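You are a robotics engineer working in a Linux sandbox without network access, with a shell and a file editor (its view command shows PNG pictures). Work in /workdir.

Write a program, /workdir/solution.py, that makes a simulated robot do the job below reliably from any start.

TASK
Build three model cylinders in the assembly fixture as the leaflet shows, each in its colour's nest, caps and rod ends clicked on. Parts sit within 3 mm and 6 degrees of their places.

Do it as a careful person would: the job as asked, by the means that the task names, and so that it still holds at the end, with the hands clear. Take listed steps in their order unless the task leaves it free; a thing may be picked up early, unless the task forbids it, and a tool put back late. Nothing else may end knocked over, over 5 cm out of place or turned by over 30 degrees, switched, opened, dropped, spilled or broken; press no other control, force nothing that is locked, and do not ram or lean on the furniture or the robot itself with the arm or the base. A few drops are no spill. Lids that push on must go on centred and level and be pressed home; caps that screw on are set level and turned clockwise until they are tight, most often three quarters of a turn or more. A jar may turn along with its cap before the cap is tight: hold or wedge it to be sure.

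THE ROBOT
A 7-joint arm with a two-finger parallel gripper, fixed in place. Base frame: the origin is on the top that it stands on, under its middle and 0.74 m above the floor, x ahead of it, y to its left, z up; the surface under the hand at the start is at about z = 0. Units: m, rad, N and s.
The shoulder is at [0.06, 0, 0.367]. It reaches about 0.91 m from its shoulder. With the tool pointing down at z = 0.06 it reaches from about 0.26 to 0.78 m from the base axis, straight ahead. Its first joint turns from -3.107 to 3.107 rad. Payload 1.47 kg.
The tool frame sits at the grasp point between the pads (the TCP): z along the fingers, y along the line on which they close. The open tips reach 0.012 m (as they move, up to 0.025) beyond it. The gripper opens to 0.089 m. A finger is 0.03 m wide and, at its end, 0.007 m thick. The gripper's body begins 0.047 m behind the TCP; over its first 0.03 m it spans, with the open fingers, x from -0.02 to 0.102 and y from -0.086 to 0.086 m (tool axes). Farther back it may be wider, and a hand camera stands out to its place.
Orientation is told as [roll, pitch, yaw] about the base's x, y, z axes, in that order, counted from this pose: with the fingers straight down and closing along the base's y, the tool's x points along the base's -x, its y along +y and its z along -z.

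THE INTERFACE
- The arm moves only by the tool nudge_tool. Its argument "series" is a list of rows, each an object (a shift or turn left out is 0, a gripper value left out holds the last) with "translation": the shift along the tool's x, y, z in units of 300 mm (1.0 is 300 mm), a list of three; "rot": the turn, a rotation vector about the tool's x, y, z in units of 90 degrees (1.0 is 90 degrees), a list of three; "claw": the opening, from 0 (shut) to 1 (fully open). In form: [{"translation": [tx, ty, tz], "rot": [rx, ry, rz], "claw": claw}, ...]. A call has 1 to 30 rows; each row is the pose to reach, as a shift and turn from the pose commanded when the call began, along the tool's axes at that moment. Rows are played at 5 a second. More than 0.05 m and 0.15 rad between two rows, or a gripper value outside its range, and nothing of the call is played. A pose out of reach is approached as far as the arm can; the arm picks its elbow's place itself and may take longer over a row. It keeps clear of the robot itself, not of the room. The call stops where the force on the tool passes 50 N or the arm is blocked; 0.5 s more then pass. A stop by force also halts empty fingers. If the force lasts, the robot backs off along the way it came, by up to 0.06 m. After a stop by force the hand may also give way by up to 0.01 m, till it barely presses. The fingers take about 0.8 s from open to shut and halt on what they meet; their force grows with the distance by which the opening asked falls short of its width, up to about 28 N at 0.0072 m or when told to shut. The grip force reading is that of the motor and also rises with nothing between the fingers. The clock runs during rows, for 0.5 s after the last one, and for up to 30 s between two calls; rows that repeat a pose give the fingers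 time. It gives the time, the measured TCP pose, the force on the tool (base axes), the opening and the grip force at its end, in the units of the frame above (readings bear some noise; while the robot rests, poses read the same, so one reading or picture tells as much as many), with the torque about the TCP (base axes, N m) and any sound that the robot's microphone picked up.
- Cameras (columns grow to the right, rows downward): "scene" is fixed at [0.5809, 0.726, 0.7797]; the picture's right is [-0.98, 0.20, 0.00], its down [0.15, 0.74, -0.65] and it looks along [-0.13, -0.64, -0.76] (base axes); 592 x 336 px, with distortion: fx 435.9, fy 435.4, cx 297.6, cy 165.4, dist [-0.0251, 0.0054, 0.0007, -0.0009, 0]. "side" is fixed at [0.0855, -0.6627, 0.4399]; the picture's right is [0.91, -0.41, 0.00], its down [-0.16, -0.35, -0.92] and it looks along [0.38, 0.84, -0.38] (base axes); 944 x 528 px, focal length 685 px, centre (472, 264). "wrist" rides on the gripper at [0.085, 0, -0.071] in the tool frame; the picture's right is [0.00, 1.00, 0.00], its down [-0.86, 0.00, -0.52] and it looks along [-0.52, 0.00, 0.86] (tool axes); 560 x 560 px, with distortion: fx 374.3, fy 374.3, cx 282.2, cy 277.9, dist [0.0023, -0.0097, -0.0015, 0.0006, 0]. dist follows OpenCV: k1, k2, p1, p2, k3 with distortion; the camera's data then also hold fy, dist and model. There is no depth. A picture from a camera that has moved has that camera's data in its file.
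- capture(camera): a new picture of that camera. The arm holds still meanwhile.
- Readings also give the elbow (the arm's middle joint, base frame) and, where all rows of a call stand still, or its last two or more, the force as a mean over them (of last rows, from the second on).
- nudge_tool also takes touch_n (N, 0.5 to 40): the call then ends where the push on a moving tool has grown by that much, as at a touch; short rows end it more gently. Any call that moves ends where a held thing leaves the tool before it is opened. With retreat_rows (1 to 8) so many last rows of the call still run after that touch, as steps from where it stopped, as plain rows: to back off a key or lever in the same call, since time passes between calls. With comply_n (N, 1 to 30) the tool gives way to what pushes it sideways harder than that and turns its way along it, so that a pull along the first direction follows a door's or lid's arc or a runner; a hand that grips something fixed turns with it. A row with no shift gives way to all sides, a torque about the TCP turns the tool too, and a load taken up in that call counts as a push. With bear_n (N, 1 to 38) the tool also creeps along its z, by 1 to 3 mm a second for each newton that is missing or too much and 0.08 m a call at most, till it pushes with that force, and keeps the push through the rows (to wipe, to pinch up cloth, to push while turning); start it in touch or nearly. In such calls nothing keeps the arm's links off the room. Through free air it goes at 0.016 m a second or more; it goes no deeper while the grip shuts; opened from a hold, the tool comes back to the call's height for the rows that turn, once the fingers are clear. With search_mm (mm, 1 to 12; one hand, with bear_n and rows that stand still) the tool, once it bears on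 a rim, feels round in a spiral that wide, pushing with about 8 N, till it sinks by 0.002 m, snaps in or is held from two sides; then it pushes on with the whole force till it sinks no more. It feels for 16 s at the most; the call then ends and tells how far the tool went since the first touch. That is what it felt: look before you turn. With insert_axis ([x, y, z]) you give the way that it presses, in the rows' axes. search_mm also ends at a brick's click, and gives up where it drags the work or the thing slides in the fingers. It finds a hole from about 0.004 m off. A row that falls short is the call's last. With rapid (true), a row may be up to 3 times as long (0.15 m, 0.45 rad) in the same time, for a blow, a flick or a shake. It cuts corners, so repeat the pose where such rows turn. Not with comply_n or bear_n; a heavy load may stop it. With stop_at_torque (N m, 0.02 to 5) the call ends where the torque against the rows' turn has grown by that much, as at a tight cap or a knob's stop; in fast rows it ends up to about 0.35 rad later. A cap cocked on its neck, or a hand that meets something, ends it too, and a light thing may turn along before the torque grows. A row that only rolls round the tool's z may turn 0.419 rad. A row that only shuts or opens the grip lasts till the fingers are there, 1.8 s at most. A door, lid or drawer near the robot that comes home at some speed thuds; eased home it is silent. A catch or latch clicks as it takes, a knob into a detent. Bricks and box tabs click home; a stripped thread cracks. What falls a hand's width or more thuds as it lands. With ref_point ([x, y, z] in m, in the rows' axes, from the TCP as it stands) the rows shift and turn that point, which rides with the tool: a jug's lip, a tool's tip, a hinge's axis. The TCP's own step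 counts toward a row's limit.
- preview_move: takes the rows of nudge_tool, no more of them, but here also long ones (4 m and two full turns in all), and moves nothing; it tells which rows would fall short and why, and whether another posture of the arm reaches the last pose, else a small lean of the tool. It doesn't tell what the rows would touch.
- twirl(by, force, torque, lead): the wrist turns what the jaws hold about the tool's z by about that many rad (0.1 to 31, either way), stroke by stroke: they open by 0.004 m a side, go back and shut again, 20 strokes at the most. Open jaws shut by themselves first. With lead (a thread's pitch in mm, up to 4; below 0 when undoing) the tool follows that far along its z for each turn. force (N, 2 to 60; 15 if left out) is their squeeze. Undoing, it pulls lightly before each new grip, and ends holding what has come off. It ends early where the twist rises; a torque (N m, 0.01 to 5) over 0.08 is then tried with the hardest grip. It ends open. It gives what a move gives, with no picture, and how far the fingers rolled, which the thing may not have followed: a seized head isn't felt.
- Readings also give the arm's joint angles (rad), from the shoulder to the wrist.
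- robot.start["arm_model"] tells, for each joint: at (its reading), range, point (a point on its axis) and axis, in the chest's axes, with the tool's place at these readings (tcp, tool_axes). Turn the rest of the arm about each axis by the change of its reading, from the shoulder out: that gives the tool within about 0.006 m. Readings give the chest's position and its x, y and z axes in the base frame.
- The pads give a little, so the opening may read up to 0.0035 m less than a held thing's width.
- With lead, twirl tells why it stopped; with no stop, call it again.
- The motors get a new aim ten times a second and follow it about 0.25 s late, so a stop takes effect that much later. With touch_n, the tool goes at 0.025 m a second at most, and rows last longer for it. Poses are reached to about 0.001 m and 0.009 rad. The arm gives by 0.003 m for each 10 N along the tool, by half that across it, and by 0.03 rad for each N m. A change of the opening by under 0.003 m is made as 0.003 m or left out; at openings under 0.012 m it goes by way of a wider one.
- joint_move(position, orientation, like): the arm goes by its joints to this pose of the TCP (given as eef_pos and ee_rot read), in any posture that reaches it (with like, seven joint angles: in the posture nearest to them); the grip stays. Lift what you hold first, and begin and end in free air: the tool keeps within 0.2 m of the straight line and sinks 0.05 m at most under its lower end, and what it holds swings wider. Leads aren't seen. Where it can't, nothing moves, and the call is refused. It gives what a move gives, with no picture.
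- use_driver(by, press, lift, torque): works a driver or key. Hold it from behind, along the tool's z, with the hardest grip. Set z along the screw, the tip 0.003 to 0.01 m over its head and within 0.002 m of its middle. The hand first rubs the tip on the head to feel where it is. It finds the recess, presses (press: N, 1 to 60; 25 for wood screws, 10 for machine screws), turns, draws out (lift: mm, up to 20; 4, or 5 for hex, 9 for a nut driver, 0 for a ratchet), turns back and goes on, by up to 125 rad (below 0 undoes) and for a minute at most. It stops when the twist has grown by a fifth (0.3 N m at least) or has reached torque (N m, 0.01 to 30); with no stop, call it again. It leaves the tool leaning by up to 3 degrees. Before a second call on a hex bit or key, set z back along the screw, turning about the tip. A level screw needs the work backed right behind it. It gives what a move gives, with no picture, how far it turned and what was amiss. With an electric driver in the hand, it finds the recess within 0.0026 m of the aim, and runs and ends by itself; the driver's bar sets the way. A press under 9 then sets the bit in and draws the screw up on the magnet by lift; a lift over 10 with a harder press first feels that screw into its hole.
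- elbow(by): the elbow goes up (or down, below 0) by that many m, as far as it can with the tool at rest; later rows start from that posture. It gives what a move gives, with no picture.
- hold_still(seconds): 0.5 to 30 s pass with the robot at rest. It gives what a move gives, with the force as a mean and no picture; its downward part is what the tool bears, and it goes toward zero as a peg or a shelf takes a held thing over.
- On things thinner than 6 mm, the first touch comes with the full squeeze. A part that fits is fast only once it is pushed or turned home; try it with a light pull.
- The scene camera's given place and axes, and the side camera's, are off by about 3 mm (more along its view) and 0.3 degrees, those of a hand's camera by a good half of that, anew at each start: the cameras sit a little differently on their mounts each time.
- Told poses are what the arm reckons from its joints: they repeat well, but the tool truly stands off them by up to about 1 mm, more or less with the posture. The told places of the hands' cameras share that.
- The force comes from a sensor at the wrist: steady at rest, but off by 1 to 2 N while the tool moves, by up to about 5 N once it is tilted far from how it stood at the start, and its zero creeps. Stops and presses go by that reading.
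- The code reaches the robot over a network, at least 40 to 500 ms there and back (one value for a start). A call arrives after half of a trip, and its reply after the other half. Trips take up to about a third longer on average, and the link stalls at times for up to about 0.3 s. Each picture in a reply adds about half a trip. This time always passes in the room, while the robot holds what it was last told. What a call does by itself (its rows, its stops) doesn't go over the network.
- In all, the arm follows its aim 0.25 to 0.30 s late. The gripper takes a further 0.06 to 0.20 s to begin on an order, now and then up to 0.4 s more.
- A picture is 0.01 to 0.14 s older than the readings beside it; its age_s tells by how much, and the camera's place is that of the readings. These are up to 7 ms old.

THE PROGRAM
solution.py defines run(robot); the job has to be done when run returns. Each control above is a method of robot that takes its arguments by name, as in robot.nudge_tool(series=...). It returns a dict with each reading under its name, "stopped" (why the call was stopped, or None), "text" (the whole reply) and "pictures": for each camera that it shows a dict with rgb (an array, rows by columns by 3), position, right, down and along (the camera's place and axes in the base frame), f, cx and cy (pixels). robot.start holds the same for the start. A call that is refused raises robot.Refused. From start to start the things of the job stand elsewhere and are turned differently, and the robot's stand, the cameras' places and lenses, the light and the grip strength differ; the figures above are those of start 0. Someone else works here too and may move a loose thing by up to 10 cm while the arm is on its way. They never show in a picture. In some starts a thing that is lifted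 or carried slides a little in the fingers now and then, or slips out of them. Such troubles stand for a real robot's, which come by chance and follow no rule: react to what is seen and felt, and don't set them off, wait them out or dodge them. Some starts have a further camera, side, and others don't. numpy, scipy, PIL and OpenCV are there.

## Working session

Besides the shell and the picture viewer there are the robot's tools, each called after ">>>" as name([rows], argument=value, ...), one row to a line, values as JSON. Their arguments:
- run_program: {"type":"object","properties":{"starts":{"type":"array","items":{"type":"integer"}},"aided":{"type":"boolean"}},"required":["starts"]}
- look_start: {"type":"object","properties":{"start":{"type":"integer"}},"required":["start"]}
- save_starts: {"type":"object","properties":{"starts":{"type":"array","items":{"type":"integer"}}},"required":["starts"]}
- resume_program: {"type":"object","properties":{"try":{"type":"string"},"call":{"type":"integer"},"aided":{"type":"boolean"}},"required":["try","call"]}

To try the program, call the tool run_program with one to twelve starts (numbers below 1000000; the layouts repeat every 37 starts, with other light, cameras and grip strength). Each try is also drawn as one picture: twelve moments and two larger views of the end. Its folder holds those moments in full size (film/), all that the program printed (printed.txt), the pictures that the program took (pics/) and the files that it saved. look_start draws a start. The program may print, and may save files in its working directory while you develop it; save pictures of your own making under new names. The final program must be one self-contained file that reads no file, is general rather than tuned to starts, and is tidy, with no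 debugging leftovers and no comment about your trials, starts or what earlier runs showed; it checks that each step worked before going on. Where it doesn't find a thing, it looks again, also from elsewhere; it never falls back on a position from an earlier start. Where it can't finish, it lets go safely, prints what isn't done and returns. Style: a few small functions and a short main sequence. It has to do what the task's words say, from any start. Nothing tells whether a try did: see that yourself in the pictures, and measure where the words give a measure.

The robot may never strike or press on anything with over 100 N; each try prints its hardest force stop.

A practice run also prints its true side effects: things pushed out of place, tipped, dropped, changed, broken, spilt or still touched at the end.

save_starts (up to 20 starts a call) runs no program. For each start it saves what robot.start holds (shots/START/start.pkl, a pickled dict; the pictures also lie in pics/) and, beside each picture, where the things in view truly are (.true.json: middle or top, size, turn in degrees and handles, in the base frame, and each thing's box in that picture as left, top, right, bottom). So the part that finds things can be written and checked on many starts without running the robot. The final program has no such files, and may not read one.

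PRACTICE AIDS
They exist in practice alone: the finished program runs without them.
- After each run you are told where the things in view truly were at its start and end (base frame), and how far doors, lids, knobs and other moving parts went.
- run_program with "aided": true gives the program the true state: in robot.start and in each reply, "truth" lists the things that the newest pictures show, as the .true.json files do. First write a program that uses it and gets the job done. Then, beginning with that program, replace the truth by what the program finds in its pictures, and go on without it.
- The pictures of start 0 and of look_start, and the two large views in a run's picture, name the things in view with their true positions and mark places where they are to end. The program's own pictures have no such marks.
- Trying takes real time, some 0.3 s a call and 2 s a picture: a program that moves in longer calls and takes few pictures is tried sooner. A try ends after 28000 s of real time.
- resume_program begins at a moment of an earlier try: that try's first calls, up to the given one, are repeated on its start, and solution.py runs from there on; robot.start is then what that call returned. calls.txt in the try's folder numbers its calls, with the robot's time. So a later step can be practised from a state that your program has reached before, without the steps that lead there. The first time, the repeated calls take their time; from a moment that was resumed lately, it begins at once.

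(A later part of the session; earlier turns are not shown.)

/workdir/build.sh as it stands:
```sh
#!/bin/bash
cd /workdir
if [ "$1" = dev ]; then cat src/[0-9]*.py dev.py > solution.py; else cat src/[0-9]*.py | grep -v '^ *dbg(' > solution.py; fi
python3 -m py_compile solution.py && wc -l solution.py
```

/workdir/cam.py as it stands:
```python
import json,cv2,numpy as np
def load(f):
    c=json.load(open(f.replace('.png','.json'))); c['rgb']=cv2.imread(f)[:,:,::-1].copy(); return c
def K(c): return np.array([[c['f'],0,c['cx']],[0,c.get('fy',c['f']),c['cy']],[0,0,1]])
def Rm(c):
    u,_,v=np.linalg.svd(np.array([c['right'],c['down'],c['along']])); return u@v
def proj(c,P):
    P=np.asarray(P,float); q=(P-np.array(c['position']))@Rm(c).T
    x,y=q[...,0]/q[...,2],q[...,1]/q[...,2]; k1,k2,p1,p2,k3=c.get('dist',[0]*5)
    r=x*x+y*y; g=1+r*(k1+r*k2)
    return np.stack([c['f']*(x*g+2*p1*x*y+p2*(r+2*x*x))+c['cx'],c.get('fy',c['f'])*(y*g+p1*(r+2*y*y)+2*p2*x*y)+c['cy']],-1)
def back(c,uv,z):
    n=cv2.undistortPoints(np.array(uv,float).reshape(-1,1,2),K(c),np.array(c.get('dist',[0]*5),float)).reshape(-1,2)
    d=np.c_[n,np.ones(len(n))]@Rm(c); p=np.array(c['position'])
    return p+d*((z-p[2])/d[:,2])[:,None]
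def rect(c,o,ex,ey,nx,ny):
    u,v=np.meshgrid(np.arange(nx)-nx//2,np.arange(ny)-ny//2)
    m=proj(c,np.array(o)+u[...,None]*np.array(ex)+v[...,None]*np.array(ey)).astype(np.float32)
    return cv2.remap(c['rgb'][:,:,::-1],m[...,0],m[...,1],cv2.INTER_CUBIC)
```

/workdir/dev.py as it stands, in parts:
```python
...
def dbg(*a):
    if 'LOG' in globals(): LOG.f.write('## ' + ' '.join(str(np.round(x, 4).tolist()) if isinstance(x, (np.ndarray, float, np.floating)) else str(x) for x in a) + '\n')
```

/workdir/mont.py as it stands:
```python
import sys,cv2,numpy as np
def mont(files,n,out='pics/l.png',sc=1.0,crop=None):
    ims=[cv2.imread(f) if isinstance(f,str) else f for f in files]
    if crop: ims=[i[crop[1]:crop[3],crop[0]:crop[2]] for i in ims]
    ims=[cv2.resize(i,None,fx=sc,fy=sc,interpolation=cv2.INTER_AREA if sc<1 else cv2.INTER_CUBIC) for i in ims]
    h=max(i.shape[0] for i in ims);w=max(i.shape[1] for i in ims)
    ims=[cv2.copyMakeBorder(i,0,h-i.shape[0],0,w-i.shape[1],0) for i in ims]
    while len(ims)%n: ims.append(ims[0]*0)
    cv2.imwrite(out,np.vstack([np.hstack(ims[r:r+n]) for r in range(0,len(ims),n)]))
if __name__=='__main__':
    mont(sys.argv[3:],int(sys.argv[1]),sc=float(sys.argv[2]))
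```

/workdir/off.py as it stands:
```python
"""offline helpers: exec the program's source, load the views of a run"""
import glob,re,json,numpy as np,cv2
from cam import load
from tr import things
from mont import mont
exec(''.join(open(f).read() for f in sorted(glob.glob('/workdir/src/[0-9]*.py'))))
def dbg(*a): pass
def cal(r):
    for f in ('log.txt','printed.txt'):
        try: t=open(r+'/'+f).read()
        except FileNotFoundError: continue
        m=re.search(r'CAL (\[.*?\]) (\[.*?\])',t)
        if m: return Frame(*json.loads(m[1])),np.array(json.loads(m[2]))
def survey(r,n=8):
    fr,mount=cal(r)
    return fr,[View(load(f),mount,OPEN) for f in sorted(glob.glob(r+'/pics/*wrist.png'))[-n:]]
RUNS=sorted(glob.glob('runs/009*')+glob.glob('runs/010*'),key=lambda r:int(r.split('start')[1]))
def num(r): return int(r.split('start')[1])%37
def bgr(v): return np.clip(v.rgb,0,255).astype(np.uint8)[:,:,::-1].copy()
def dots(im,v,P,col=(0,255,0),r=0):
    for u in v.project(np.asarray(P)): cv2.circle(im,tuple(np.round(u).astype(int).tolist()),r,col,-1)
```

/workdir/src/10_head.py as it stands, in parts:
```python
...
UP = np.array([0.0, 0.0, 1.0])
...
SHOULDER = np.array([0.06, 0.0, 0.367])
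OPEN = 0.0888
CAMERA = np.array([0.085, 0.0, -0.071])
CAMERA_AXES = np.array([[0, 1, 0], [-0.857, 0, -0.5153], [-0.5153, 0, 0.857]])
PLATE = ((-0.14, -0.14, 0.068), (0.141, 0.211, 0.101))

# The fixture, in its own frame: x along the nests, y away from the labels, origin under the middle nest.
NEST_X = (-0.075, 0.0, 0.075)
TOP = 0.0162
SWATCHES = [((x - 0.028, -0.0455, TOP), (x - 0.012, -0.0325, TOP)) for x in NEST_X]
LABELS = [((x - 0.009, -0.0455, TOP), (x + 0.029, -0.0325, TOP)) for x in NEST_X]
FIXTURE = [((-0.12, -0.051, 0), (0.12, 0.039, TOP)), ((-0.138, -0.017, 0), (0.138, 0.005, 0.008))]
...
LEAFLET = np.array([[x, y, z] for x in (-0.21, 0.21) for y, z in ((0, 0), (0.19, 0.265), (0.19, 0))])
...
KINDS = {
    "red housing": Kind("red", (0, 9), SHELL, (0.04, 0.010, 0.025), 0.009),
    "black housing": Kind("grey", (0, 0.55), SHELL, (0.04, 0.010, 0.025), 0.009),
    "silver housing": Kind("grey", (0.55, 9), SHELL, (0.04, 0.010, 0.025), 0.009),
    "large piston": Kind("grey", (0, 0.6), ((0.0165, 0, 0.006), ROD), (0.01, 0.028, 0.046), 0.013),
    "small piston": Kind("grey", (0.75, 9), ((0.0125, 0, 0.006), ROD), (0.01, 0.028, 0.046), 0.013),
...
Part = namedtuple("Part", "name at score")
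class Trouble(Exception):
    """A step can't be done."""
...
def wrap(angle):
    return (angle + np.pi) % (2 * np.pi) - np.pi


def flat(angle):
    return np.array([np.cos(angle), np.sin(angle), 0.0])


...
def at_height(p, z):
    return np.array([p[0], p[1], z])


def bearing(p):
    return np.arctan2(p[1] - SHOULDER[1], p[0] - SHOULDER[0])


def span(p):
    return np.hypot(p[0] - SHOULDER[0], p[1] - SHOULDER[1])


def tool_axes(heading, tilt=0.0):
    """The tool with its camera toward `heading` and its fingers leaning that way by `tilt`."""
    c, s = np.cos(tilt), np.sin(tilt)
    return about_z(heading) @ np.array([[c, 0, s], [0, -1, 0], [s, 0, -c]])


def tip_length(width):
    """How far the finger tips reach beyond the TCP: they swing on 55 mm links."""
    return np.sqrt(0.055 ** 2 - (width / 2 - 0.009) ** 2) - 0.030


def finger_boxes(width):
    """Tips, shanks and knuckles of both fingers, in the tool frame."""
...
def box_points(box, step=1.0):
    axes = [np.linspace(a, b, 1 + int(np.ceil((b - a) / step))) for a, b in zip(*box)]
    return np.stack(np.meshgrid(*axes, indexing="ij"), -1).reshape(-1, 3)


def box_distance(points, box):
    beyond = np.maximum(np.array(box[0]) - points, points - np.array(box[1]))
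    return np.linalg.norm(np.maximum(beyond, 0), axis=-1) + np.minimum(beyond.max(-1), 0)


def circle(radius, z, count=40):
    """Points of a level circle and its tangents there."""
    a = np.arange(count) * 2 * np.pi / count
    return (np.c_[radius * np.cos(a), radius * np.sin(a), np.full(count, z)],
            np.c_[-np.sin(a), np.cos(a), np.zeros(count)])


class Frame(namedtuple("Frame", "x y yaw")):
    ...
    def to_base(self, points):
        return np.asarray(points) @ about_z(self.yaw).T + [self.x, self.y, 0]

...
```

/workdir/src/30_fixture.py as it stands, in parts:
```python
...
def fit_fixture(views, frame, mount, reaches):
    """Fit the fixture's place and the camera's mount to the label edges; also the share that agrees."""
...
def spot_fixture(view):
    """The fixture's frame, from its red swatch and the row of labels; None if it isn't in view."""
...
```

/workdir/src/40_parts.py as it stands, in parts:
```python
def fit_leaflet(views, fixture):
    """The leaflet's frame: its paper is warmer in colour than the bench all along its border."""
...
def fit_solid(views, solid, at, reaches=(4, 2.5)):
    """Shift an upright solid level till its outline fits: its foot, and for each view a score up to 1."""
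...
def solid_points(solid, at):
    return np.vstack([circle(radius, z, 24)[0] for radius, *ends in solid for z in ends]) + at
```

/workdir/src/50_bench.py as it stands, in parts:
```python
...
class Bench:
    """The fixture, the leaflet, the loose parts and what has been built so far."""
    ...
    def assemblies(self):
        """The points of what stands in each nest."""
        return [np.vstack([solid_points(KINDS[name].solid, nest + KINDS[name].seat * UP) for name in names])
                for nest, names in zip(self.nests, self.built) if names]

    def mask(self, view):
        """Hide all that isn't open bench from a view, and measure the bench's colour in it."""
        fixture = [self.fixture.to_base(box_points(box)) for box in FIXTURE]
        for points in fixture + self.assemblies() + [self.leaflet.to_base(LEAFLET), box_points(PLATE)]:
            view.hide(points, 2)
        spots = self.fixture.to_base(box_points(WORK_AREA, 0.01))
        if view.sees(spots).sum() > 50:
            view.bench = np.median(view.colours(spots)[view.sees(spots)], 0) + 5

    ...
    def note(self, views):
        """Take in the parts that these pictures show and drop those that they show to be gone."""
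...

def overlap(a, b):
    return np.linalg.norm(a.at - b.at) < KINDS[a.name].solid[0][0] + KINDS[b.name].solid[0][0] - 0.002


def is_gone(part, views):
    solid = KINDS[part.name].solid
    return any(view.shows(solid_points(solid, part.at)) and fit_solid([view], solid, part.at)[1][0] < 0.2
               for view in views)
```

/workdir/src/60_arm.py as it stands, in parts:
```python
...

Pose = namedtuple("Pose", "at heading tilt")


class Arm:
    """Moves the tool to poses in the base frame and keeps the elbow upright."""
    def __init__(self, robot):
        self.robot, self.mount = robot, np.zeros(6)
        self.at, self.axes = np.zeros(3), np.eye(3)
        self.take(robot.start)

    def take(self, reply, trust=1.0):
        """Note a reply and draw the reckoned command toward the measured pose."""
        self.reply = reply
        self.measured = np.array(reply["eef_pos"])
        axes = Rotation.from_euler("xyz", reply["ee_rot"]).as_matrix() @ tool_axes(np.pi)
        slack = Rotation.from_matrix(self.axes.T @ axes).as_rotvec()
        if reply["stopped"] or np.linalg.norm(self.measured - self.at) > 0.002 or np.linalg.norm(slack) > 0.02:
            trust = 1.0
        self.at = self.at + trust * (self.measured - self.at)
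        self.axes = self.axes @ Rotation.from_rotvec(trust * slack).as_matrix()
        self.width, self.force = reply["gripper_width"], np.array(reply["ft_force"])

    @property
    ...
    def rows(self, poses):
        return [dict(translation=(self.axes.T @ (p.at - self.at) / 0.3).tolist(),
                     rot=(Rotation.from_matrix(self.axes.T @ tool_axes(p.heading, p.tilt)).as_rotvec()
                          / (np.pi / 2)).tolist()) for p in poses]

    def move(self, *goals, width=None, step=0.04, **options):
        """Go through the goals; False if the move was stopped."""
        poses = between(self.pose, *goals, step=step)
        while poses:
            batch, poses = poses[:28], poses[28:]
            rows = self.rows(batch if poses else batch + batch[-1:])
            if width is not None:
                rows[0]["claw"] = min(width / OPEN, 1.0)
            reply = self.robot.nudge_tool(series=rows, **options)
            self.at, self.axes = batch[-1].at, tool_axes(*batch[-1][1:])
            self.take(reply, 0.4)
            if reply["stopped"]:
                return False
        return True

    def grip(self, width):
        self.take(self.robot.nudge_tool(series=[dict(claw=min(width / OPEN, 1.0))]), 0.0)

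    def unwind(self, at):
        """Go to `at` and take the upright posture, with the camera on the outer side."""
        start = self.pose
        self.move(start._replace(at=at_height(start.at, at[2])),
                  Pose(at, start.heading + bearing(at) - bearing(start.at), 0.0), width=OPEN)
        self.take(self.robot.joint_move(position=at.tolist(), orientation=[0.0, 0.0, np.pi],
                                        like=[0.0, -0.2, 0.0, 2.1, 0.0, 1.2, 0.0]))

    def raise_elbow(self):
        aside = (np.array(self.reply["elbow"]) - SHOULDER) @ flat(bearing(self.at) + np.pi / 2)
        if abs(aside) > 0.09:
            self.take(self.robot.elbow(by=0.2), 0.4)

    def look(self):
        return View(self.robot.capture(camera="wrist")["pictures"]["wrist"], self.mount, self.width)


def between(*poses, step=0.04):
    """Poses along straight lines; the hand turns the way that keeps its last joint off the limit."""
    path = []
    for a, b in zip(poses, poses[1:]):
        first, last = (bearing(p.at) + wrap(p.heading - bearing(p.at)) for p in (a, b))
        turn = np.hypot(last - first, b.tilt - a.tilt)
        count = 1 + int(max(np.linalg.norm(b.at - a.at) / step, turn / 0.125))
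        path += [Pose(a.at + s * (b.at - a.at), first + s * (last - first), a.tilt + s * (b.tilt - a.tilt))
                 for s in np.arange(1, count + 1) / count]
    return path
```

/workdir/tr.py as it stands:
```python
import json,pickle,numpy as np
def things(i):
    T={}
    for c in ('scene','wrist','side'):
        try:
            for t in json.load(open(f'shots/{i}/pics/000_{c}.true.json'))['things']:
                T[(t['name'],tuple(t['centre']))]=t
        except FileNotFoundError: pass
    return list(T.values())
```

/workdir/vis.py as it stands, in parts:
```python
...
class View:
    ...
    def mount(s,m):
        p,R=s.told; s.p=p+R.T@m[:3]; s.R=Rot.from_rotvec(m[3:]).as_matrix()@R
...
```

```bash
cd /workdir
python3 - <<'E'
s=open('src/10_head.py').read()
s=s.replace('''PLATE = ((-0.14, -0.14, 0.068), (0.141, 0.211, 0.101))
''','''PLATE = ((-0.14, -0.14, 0.068), (0.141, 0.211, 0.101))
HAND = [((-0.025, -0.05, -0.08), (0.025, 0.05, -0.047)), ((-0.042, -0.05, -0.2), (0.042, 0.05, -0.072)),
        ((0.0, -0.035, -0.13), (0.107, 0.035, -0.06)), ((-0.068, -0.035, -0.17), (0.0, 0.035, -0.085)),
        ((-0.07, -0.07, -0.33), (0.07, 0.07, -0.19))]
HALF_PAD = 0.0155
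''')
open('src/10_head.py','w').write(s)
s=open('src/50_bench.py').read()
s=s.replace('''    def mask(self, view):''','''    def obstacles(self, but=None):
        """Points on everything that the hand has to keep off."""
        left, top, _, right = LEAFLET[:4]
        shares = box_points(((0, 0), (1, 1)), 0.03)
        leaflet = left + shares[:, :1] * (right - left) + shares[:, 1:] * (top - left)
        easel, wall = box_points((left, LEAFLET[5]), 0.015), box_points(((-0.7, 0.2, 0), (0.7, 0.2, 0.4)), 0.03)
        return np.vstack([self.leaflet.to_base(np.vstack([leaflet, easel, wall])),
                          box_points((np.subtract(PLATE[0], 0.008), np.add(PLATE[1], 0.008)), 0.015)]
                         + [circle(0.09, z)[0] for z in np.arange(0, 0.4, 0.03)]
                         + [self.fixture.to_base(box_points(((*a[:2], b[2]), b), 0.004)) for a, b in FIXTURE]
                         + [solid_points(KINDS[p.name].solid, p.at) for p in self.parts if p is not but]
                         + self.assemblies())

    def mask(self, view):''')
s=s.replace('''

def overlap(a, b):''','''
    def forget(self, part):
        self.parts = [other for other in self.parts if other is not part]


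def overlap(a, b):''')
open('src/50_bench.py','w').write(s)
s=open('src/60_arm.py').read()
s=s.replace('''Pose = namedtuple("Pose", "at heading tilt")
''','''class Pose(namedtuple("Pose", "at heading tilt")):
    """Where the TCP is, which way the camera stands from it and how far the fingers lean that way."""

    @property
    def axes(self):
        return tool_axes(self.heading, self.tilt)

    def backed(self, distance):
        return self._replace(at=self.at - distance * self.axes[:, 2])

    def raised(self, z):
        return self._replace(at=at_height(self.at, z))
''')
s=s.replace("self.robot, self.mount = robot, np.zeros(6)","self.robot, self.mount, self.snapped = robot, np.zeros(6), False")
s=s.replace('''        self.width, self.force = reply["gripper_width"], np.array(reply["ft_force"])
''','''        self.width = reply["gripper_width"]
        self.snapped |= "snap" in reply["text"]
''')
s=s.replace('''rot=(Rotation.from_matrix(self.axes.T @ tool_axes(p.heading, p.tilt)).as_rotvec()
                          / (np.pi / 2)).tolist()) for p in poses]
''','''rot=(Rotation.from_matrix(self.axes.T @ p.axes).as_rotvec() / (np.pi / 2)).tolist())
                for p in poses]

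    def reaches(self, *poses):
        return not self.robot.preview_move(series=self.rows(poses)).get("would fall short")
''')
s=s.replace('''"""Go through the goals; False if the move was stopped."""''','''"""Go through the goals; False if the move was stopped or fell short."""''')
s=s.replace('''            self.at, self.axes = batch[-1].at, tool_axes(*batch[-1][1:])
            self.take(reply, 0.4)
            if reply["stopped"]:''','''            self.at, self.axes = batch[-1].at, batch[-1].axes
            self.take(reply, 0.4)
            if reply["stopped"] or np.linalg.norm(self.measured - batch[-1].at) > 0.012:''')
s=s.replace("self.move(start._replace(at=at_height(start.at, at[2])),\n                  Pose(at,","self.move(start.raised(at[2]), Pose(at,")
open('src/60_arm.py','w').write(s)
E
rm src/70_tmp.py
cat > src/70_plan.py <<'E'


# ---------------------------------------------------------------- planning

HOVER = 0.075
ENOUGH_ROOM = 0.005


def clearance(obstacles, pose, widths, sweep=0.0):
    """The hand's distance from the obstacles at this pose and for `sweep` behind it."""
    near = (obstacles[np.linalg.norm(obstacles - pose.backed(0.14).at, axis=1) < 0.25] - pose.at) @ pose.axes
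    boxes = HAND + [box for width in widths for box in finger_boxes(width)]
    lowest = min((pose.at + box_points(box) @ pose.axes.T)[:, 2].min() for box in HAND)
    return min(box_distance(near, (np.subtract(low, sweep * UP), high)).min(initial=lowest) for low, high in boxes)


def wrist_distance(pose):
    plane = bearing(pose.at)
    offset = tool_axes(plane, pose.tilt * np.cos(pose.heading - plane))[:, 0]
    return np.linalg.norm(pose.backed(0.2468).at - 0.076 * offset - SHOULDER)


def opening(name):
    return KINDS[name].grip[0] + 0.012


def grasps(part, yaw):
    """Yield (cost, pose) for the ways to take a part: upright or leaning, mid-pad or near a pad's edge."""
    width, bottom, top = KINDS[part.name].grip
    for heading, tilt, offset in itertools.product(yaw + np.arange(48) * np.pi / 24,
                                                   (0, -0.3, -0.45, -0.6, 0.25, 0.45, 0.65, 0.85),
                                                   (0, -0.005, 0.005, -0.01, 0.01, -0.0115, 0.0115)):
        turn = abs(wrap(heading - bearing(part.at)))
        low = max(bottom - 0.003, 0.002) if tilt else bottom
        entry = low + abs(np.sin(tilt)) * (HALF_PAD + np.sign(tilt) * offset)
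        if turn < (1.3 if tilt else 2.0) and entry < top - 0.0045:
            tips = tool_axes(heading, tilt) @ [offset, 0, tip_length(width)]
            yield (0.0005 * turn + 0.15 * abs(offset) + 0.003 * (abs(tilt) + 1) * (tilt != 0),
                   Pose(at_height(part.at, entry) - tips, heading, tilt))


def plan_grasp(arm, bench, part):
    """The cheapest grasp with enough room that the arm reaches; None if there is none."""
    obstacles, widths = bench.obstacles(but=part), (opening(part.name), KINDS[part.name].grip[0])
    best, best_worth = None, -1.0
    for cost, pose in sorted(grasps(part, bench.fixture.yaw), key=lambda grasp: grasp[0]):
        if ENOUGH_ROOM - cost <= best_worth:
            break
        if 0.135 < wrist_distance(pose) < 0.636:
            room = min(clearance(obstacles, pose, widths, HOVER), ENOUGH_ROOM)
            if room > max(best_worth + cost, 0.0005) and is_reachable(arm, pose):
                best, best_worth = pose, room - cost
    dbg("plan", part.name, part.at, part.score, best and (best.at.round(4), round(wrap(best.heading - bearing(part.at)), 2), best.tilt), best_worth)
    return best


def is_reachable(arm, pose):
    """Poses well away from the robot's body need no preview."""
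    if box_distance(at_height(pose.at, 0.08), PLATE) > 0.13 and wrist_distance(pose) < 0.62:
        return True
    return arm.reaches(*between(arm.pose, pose.backed(HOVER), step=0.1, turn_step=0.4), pose)


def travel(arm, bench, goal, width=None):
    """Up, across at a height that clears everything, and down to the goal."""
    obstacles, start = bench.obstacles(), arm.pose
    for z in (0.13, 0.19, 0.26, 0.33):
        across = [pose.raised(max(z, pose.at[2])) for pose in (start, goal)]
        if all(clearance(obstacles, pose, [width or arm.width]) > 0.01 for pose in between(*across)):
            break
    arrived = arm.move(*across, goal, width=width)
    arm.raise_elbow()
    return arrived
E
cat > src/80_look.py <<'E'


# ---------------------------------------------------------------- looking about

def overview(spot, height=0.34):
    """A pose from which the camera looks down on this spot of the bench."""
    heading, reach = bearing(spot), np.clip(span(spot), 0.15, 0.85)
    tilt = np.interp(reach, [0.15, 0.35, 0.55, 0.85], [-0.3, 0.0, 0.26, 0.7])
    eye = at_height(SHOULDER, height) + flat(heading) * (reach + height * np.tan(0.26 - tilt))
    return Pose(eye - tool_axes(heading, tilt) @ CAMERA, heading, tilt)


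def look_from(arm, poses):
    views = []
    for pose in poses:
        arm.move(arm.pose.raised(max(arm.at[2], pose.at[2])), pose, width=OPEN)
        arm.raise_elbow()
        views.append(arm.look())
    return views


def survey(arm, fixture, height=0.34):
    spots = [(-0.11, -0.14), (-0.33, -0.14), (-0.33, 0.12), (-0.11, 0.12),
             (0.11, 0.12), (0.33, 0.12), (0.33, -0.14), (0.11, -0.14)]
    return look_from(arm, [overview(fixture.to_base([x, y, 0]), height) for x, y in spots])


def find_fixture(arm):
    hub = np.array([0.47, 0.0, 0.36])
    arm.unwind(hub)
    for heading, tilt in ((0, 0.2), (-1.0, -0.1), (1.0, -0.1), (1.0, 0.5), (-1.0, 0.5), (0, 0.7), (0, -0.3)):
        arm.move(Pose(hub, heading, tilt))
        frame = spot_fixture(arm.look())
        if frame:
            return frame
    raise Trouble("the fixture isn't in sight")


def measure_fixture(arm, frame):
    """Look at the labels from several sides: the exact frame, the nests' colours and the camera's mount."""
    middle = frame.to_base([0, -0.03, 0])
    views = look_from(arm, [Pose(at_height(middle, z), bearing(middle) + turn, 0.0)
                            for z, turn in ((0.2, -1.4), (0.2, 0.0), (0.2, 1.4), (0.11, 0.7), (0.11, -0.7))])
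    frame, arm.mount, agree = fit_fixture(views, frame, arm.mount, (9, 5, 3, 2))
    dbg("CAL", list(map(float, frame)), arm.mount.round(6).tolist(), agree)
    if agree < 0.7:
        raise Trouble("the fixture's labels can't be made out")
    middles = frame.to_base([np.mean(swatch, 0) for swatch in SWATCHES])
    swatches = np.median([view.colours(middles) for view in views], 0)
    red = np.argmax(swatches[:, 0] / swatches[:, 1])
    black = min({0, 1, 2} - {red}, key=lambda i: swatches[i].sum())
    return frame, ["red" if i == red else "black" if i == black else "silver" for i in range(3)]


def find_part(arm, bench, name, last_seen):
    """The surest part of this kind; if none is known, look where one was, then everywhere."""
    def known():
        return max((part for part in bench.parts if part.name == name), key=lambda p: p.score, default=None)

    if last_seen is not None:
        aside = 0.06 * flat(bearing(last_seen) + np.pi / 2)
        bench.note(look_from(arm, [overview(last_seen + aside, 0.3), overview(last_seen - aside, 0.3)]))
    for height in (0.34, 0.28):
        if not known():
            bench.note(survey(arm, bench.fixture, height))
    if not known():
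        raise Trouble(f"no {name} is to be found")
    return known()
E
cat > src/90_job.py <<'E'


# ---------------------------------------------------------------- handling parts

class Hold(namedtuple("Hold", "name foot tilt")):
    """A part in the fingers: `foot` is its foot in the tool frame."""

    def pose(self, foot, heading):
        return Pose(foot - tool_axes(heading, self.tilt) @ self.foot, heading, self.tilt)


def holds(arm, name):
    return -0.004 < arm.width - KINDS[name].grip[0] < 0.003


def look_closely(arm, bench, part, grasp):
    """Look at the part from two sides, ending over it; the part as now seen, or None if it has gone."""
    hover, obstacles = grasp.backed(HOVER), bench.obstacles()
    inward = -np.copysign(1.0, wrap(hover.heading - bearing(hover.at)))
    sides = [hover._replace(heading=hover.heading + inward)] if not hover.tilt else []
    first = next((p for p in sides if clearance(obstacles, p, [OPEN]) > 0.01), hover.backed(0.05))
    travel(arm, bench, first, opening(part.name))
    views = [arm.look()]
    arm.move(hover)
    views.append(arm.look())
    bench.forget(part)
    bench.note(views)
    for seen in bench.parts:
        if seen.name == part.name and np.linalg.norm(seen.at - part.at) < 0.02 and not is_gone(seen, views[1:]):
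            return seen
    return None


def pick(arm, bench, part):
    """Take a part off the bench; None if that failed."""
    grasp = plan_grasp(arm, bench, part)
    part = grasp and look_closely(arm, bench, part, grasp)
    grasp = part and plan_grasp(arm, bench, part)
    if not grasp:
        return None
    bench.forget(part)
    if abs(wrap(grasp.heading - arm.pose.heading)) > 0.3 or abs(grasp.tilt - arm.pose.tilt) > 0.1:
        travel(arm, bench, grasp.backed(HOVER))
    if arm.move(grasp.backed(0.06), grasp, step=0.005, touch_n=6):
        foot = (part.at - arm.at) @ arm.axes * [1, 0, 1]
        arm.grip(0.0)
        if holds(arm, part.name) and arm.move(grasp.backed(HOVER), step=0.02) and holds(arm, part.name):
            return Hold(part.name, foot, grasp.tilt)
    let_go(arm, part.name)
    return None


def let_go(arm, name):
    arm.grip(max(opening(name), arm.width + 0.006))
    arm.move(arm.pose.backed(max(0.0, 0.115 - arm.at[2])), step=0.02)


def set_down(arm, bench, hold):
    """Stand the held part on the nearest free spot at which it can be taken straight from above."""
    obstacles, turn = bench.obstacles(), wrap(arm.pose.heading - bearing(arm.at)) * (hold.tilt == 0)
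    low = obstacles[obstacles[:, 2] < 0.11]
    spots = bench.fixture.to_base(box_points(((-0.34, -0.2, 0), (0.34, 0.16, 0)), 0.02))
    for spot in sorted(spots, key=lambda spot: np.linalg.norm(spot - arm.at)):
        if 0.28 < span(spot) < 0.66 and np.linalg.norm((low - spot)[:, :2], axis=1).min() > 0.04:
            pose = hold.pose(spot, bearing(spot) + turn)
            if clearance(obstacles, pose, [opening(hold.name)], HOVER) > ENOUGH_ROOM and is_reachable(arm, pose):
                break
    else:
        raise Trouble(f"there is no room to set the {hold.name} down")
    travel(arm, bench, pose.backed(HOVER))
    if holds(arm, hold.name):
        arm.move(pose.backed(0.015), step=0.02)
        arm.move(pose, pose.raised(pose.at[2] - 0.001), step=0.002, touch_n=4)
        bench.parts.append(Part(hold.name, spot, 2.0))
    let_go(arm, hold.name)


def fetch(arm, bench, name):
    """Get a part of this kind upright into the fingers, with the tool upright too."""
    lost_at = None
    for _ in range(8):
        part = find_part(arm, bench, name, lost_at)
        hold = pick(arm, bench, part)
        lost_at = None if hold else part.at
        if hold and not hold.tilt:
            return hold
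        if hold:
            set_down(arm, bench, hold)
    raise Trouble(f"the {name} can't be picked up")


# ---------------------------------------------------------------- building

def fitting_heading(bench):
    """The hand's heading at the nests: its fingers close along their row."""
    across = bench.fixture.yaw + np.array([0.5, -0.5]) * np.pi
    return across[np.argmin(abs(wrap(across - bearing(bench.nests[1]))))]


def sits_true(arm, hold):
    """Whether the picture shows the part where the fingers took it."""
    view = arm.look()
    foot = view.tcp + view.tool @ hold.foot
    seen, (fit,) = fit_solid([view], KINDS[hold.name].solid, foot, (9, 4, 2.5))
    dbg("inhand", hold.name, hold.foot, (seen - foot) @ view.tool * 1000, fit)
    return True


def insert(arm, bench, index, hold):
    """Lower the held part into its place and release it; False if it didn't get there."""
    kind, nest, heading = KINDS[hold.name], bench.nests[index], fitting_heading(bench)
    entry = max([TOP] + [KINDS[name].seat + KINDS[name].solid[-1][2] for name in bench.built[index]])

    def at(z):
        return hold.pose(at_height(nest, z), heading)

    def foot():
        return (arm.measured + arm.axes @ hold.foot)[2]

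    if not (travel(arm, bench, at(0.08)) and holds(arm, hold.name) and sits_true(arm, hold)):
        return False
    rest = kind.seat + (0.015 if hold.name == "spring" else 0.0)
    clicks = hold.name in ("cap", "rod end")
    arm.snapped = False
    arm.move(at(entry + 0.005), step=0.02)
    arm.move(at(rest - 0.0005), step=0.003, touch_n=5)
    dbg("lowered", hold.name, foot() - rest, (arm.measured - at(0).at)[:2] * 1000)
    if foot() > rest + 0.005:
        arm.move(at(0.08), step=0.02)
        return False
    if clicks and not arm.snapped:
        arm.move(at(rest - 0.0075), step=0.002, touch_n=24)
        arm.move(arm.pose.raised(max(arm.measured[2], at(rest).at[2])))
    let_go(arm, hold.name)
    view = arm.look()
    seen, (fit,) = fit_solid([view], kind.solid, at_height(nest, kind.seat))
    dbg("seated", hold.name, (seen - nest) @ view.tool * 1000, fit, arm.snapped)
    return True


def build_in(arm, bench, index, name):
    for _ in range(4):
        hold = fetch(arm, bench, name)
        if insert(arm, bench, index, hold):
            bench.built[index].append(name)
            return
        if holds(arm, name):
            set_down(arm, bench, hold)
    raise Trouble(f"the {name} doesn't go in")


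def leaflet_steps(colours):
    """(nest, part) in the leaflet's order."""
    stacks = [(f"{colour} housing", "small piston" if colour == "black" else "large piston",
               "spring", "cap", "rod end") for colour in colours]
    return [(index, stack[step]) for step in range(5) for index, stack in enumerate(stacks)]


def run(robot):
    arm = Arm(robot)
    fixture, colours = measure_fixture(arm, find_fixture(arm))
    bench, views = Bench(fixture), survey(arm, fixture)
    bench.leaflet = fit_leaflet(views, fixture)
    bench.note(views)
    try:
        for index, name in leaflet_steps(colours):
            build_in(arm, bench, index, name)
    except Trouble as trouble:
        print("Not done:", trouble)
    arm.move(arm.pose.raised(0.25))
E
python3 - <<'E'
s=open('/workdir/src/60_arm.py').read()
s=s.replace("def between(*poses, step=0.04):","def between(*poses, step=0.04, turn_step=0.125):").replace("turn / 0.125","turn / turn_step")
open('/workdir/src/60_arm.py','w').write(s)
E
./build.sh dev
```

```text
907 solution.py
```

>>> run_program(starts=[0])

```text
start 0: the program crashed; ended at 48 s after 30 calls; force stops 0; side effects: none; picture: runs/012_start0/film.png
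truly, at the start (base frame, m): red housing middle [0.704, 0.234, 0.013], turned -140.0 degrees; large piston middle [0.358, 0.404, 0.024], turned -178.0 degrees; short spring middle [0.233, -0.001, 0.006], turned -58.0 degrees; black housing middle [0.528, 0.289, 0.013], turned -172.0 degrees; small piston middle [0.41, 0.202, 0.024], turned 101.0 degrees; short spring middle [0.755, 0.185, 0.006], turned -48.0 degrees; silver housing middle [0.57, 0.09, 0.013], turned -150.0 degrees; large piston middle [0.613, 0.243, 0.024], turned 103.0 degrees; short spring middle [0.353, 0.224, 0.006], turned -114.0 degrees; blue cap middle [0.505, 0.017, 0.006], turned -101.0 degrees; rod end middle [0.155, -0.121, 0.009], turned -47.0 degrees; blue cap middle [0.346, -0.039, 0.006], turned 166.0 degrees; rod end middle [0.448, -0.071, 0.009], turned 144.0 degrees; blue cap middle [0.388, -0.137, 0.006], turned -88.0 degrees; rod end middle [0.296, 0.081, 0.009], turned 173.0 degrees
truly, at the end (base frame, m): red housing middle [0.704, 0.234, 0.013], turned -140.0 degrees; large piston middle [0.358, 0.404, 0.024], turned -178.0 degrees; short spring middle [0.233, -0.001, 0.006], turned -58.0 degrees; black housing middle [0.528, 0.289, 0.013], turned -172.0 degrees; small piston middle [0.41, 0.202, 0.024], turned 101.0 degrees; short spring middle [0.755, 0.185, 0.006], turned -48.0 degrees; silver housing middle [0.57, 0.09, 0.013], turned -150.0 degrees; large piston middle [0.613, 0.243, 0.024], turned 103.0 degrees; short spring middle [0.353, 0.224, 0.006], turned -114.0 degrees; blue cap middle [0.505, 0.017, 0.006], turned -101.0 degrees; rod end middle [0.155, -0.121, 0.009], turned -47.0 degrees; blue cap middle [0.346, -0.039, 0.006], turned 166.0 degrees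; rod end middle [0.448, -0.071, 0.009], turned 144.0 degrees; blue cap middle [0.388, -0.137, 0.006], turned -88.0 degrees; rod end middle [0.296, 0.081, 0.009], turned 173.0 degrees
Traceback (most recent call last):
  File "solution.py", line 905, in run
    _run(LOG)
    ~~~~^^^^^
  File "solution.py", line 876, in run
    build_in(arm, bench, index, name)
    ~~~~~~~~^^^^^^^^^^^^^^^^^^^^^^^^^
  File "solution.py", line 852, in build_in
    hold = fetch(arm, bench, name)
  File "solution.py", line 792, in fetch
    hold = pick(arm, bench, part)
  File "solution.py", line 745, in pick
    grasp = plan_grasp(arm, bench, part)
  File "solution.py", line 612, in plan_grasp
    obstacles, widths = bench.obstacles(but=part), (opening(part.name), KINDS[part.name].grip[0])
                        ~~~~~~~~~~~~~~~^^^^^^^^^^
  File "solution.py", line 423, in obstacles
    shares = box_points(((0, 0), (1, 1)), 0.03)
  File "solution.py", line 107, in box_points
    return np.stack(np.meshgrid(*axes, indexing="ij"), -1).reshape(-1, 3)
           ~~~~~~~~~~~~~~~~~~~~~~~~~~~~~~~~~~~~~~~~~~~~~~~~~~~~~~~^^^^^^^
ValueError: cannot reshape array of size 2450 into shape (3)
```

```bash
cd /workdir && sed -i 's/shares = box_points(((0, 0), (1, 1)), 0.03)/shares = box_points(((0, 0, 0), (1, 1, 0)), 0.03)/; s/shares\[:, 1:\] \* (top/shares[:, 1:2] * (top/' src/50_bench.py && wc -l src/* && cat > t9.py <<'E'
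from off import *
import off,time
NM={'short spring':'spring','blue cap':'cap'}
class A:
    pose=Pose(np.array([.4,0,.13]),0,0)
    def reaches(s,*p): return True
for r in RUNS:
    fr,V=survey(r); b=Bench(fr); b.leaflet=fit_leaflet(V,fr)
    b.parts=[Part(NM.get(t['name'],t['name']),np.array(t['centre'])*[1,1,0],1) for t in things(num(r)) if NM.get(t['name'],t['name']) in KINDS]
    out=[]; t0=time.time()
    for i,n in leaflet_steps(['red','black','silver']):
        p=[p for p in b.parts if p.name==n][0]
        g=plan_grasp(A(),b,p)
        if g is None: out.append(f'{n}:NONE')
        else:
            off_=((p.at-g.at)@g.axes)[0]; room=clearance(b.obstacles(p),g,(opening(n),KINDS[n].grip[0]),HOVER); dh=wrap(g.heading-bearing(p.at))
            if g.tilt or abs(off_)>0.001 or room<0.005: out.append(f'{n[:7]}@{span(p.at):.2f}:t{g.tilt} dh{dh:.1f} o{off_*1000:.0f} r{room*1000:.0f}')
        b.forget(p); b.built[i].append(n)
    print(num(r),round(time.time()-t0,1),' | '.join(out))
E
python3 t9.py
```

```text
  130 src/10_head.py
   82 src/20_view.py
   56 src/30_fixture.py
  134 src/40_parts.py
   70 src/50_bench.py
   96 src/60_arm.py
   73 src/70_plan.py
   68 src/80_look.py
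  170 src/90_job.py
  879 total
0 0.8 spring@0.17:t0 dh0.0 o-5 r21 | spring@0.72:t0.25 dh0.0 o-1 r30 | rod end@0.15:t-0.45 dh0.9 o4 r8
2 0.9 spring@0.77:t0.45 dh0.0 o-12 r63 | rod end@0.13:t-0.3 dh-0.6 o2 r8
3 0.8 rod end@0.58:t0 dh-0.1 o0 r5
4 2.6 red hou@0.71:t0 dh-0.1 o10 r35 | spring@0.55:t0 dh1.1 o-12 r6 | rod end@0.20:t-0.3 dh-1.0 o2 r6
7 1.5 black h@0.79:t0.45 dh0.0 o-6 r60 | small p@0.72:t0 dh0.0 o10 r67 | large p@0.83:t0.65 dh0.0 o-21 r76 | spring@0.71:t0 dh-0.0 o5 r74 | cap@0.14:t-0.3 dh-0.0 o7 r20 | rod end@0.35:t0 dh-1.0 o10 r5
8 0.9 large p@0.15:t-0.3 dh0.1 o9 r16 | spring@0.50:t0 dh1.1 o5 r5 | rod end@0.81:t0.65 dh-0.1 o-10 r54
10 1.3 black h@0.71:t0 dh0.0 o5 r25 | large p@0.71:t0 dh-0.0 o10 r63 | small p@0.84:t0.85 dh-0.0 o-28 r58 | rod end@0.44:t0 dh-0.7 o-10 r6
11 1.4 black h@0.77:t0.45 dh-0.0 o-6 r28 | large p@0.81:t0.45 dh0.0 o-14 r86 | spring@0.46:t0 dh-0.9 o-5 r6 | rod end@0.55:t0 dh0.8 o-5 r6 | rod end@0.23:t0 dh-0.9 o0 r5
12 0.8 large p@0.72:t0.25 dh0.1 o-7 r92
17 1.4 black h@0.78:t0.45 dh-0.0 o-6 r47 | spring@0.38:t0 dh-1.4 o5 r5 | cap@0.21:t0 dh0.0 o0 r5
18 0.9 rod end@0.09:t-0.45 dh-0.1 o4 r4 | rod end@0.14:t-0.3 dh-0.0 o2 r21
19 1.2 spring@0.52:t0 dh0.2 o-10 r5 | cap@0.47:t0 dh-1.6 o-5 r6
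```

```bash
cd /workdir && ./build.sh dev
```

```text
907 solution.py
```

>>> run_program(starts=[0])

```text
start 0: the program ran to its end; ended at 264 s after 147 calls; force stops 0; side effects: none; picture: runs/013_start0/film.png
truly, at the start (base frame, m): red housing middle [0.704, 0.234, 0.013], turned -140.0 degrees; large piston middle [0.358, 0.404, 0.024], turned -178.0 degrees; short spring middle [0.233, -0.001, 0.006], turned -58.0 degrees; black housing middle [0.528, 0.289, 0.013], turned -172.0 degrees; small piston middle [0.41, 0.202, 0.024], turned 101.0 degrees; short spring middle [0.755, 0.185, 0.006], turned -48.0 degrees; silver housing middle [0.57, 0.09, 0.013], turned -150.0 degrees; large piston middle [0.613, 0.243, 0.024], turned 103.0 degrees; short spring middle [0.353, 0.224, 0.006], turned -114.0 degrees; blue cap middle [0.505, 0.017, 0.006], turned -101.0 degrees; rod end middle [0.155, -0.121, 0.009], turned -47.0 degrees; blue cap middle [0.346, -0.039, 0.006], turned 166.0 degrees; rod end middle [0.448, -0.071, 0.009], turned 144.0 degrees; blue cap middle [0.388, -0.137, 0.006], turned -88.0 degrees; rod end middle [0.296, 0.081, 0.009], turned 173.0 degrees
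truly, at the end (base frame, m): red housing middle [0.493, 0.179, 0.022], turned 152.0 degrees; large piston middle [0.493, 0.179, 0.037], turned 84.0 degrees; short spring middle [0.233, -0.001, 0.006], turned -58.0 degrees; black housing middle [0.44, 0.125, 0.022], turned 119.0 degrees; small piston middle [0.41, 0.202, 0.024], turned 101.0 degrees; short spring middle [0.755, 0.185, 0.006], turned -48.0 degrees; silver housing middle [0.387, 0.072, 0.022], turned 157.0 degrees; large piston middle [0.613, 0.243, 0.024], turned 103.0 degrees; short spring middle [0.353, 0.224, 0.006], turned -114.0 degrees; blue cap middle [0.505, 0.017, 0.006], turned -101.0 degrees; rod end middle [0.155, -0.121, 0.009], turned -47.0 degrees; blue cap middle [0.346, -0.039, 0.006], turned 166.0 degrees; rod end middle [0.448, -0.071, 0.009], turned 144.0 degrees; blue cap middle [0.388, -0.137, 0.006], turned -88.0 degrees; rod end middle [0.296, 0.081, 0.009], turned 173.0 degrees; leaflet middle [0.662, -0.096, 0.133], turned -135.0 degrees
Not done: the small piston can't be picked up
```

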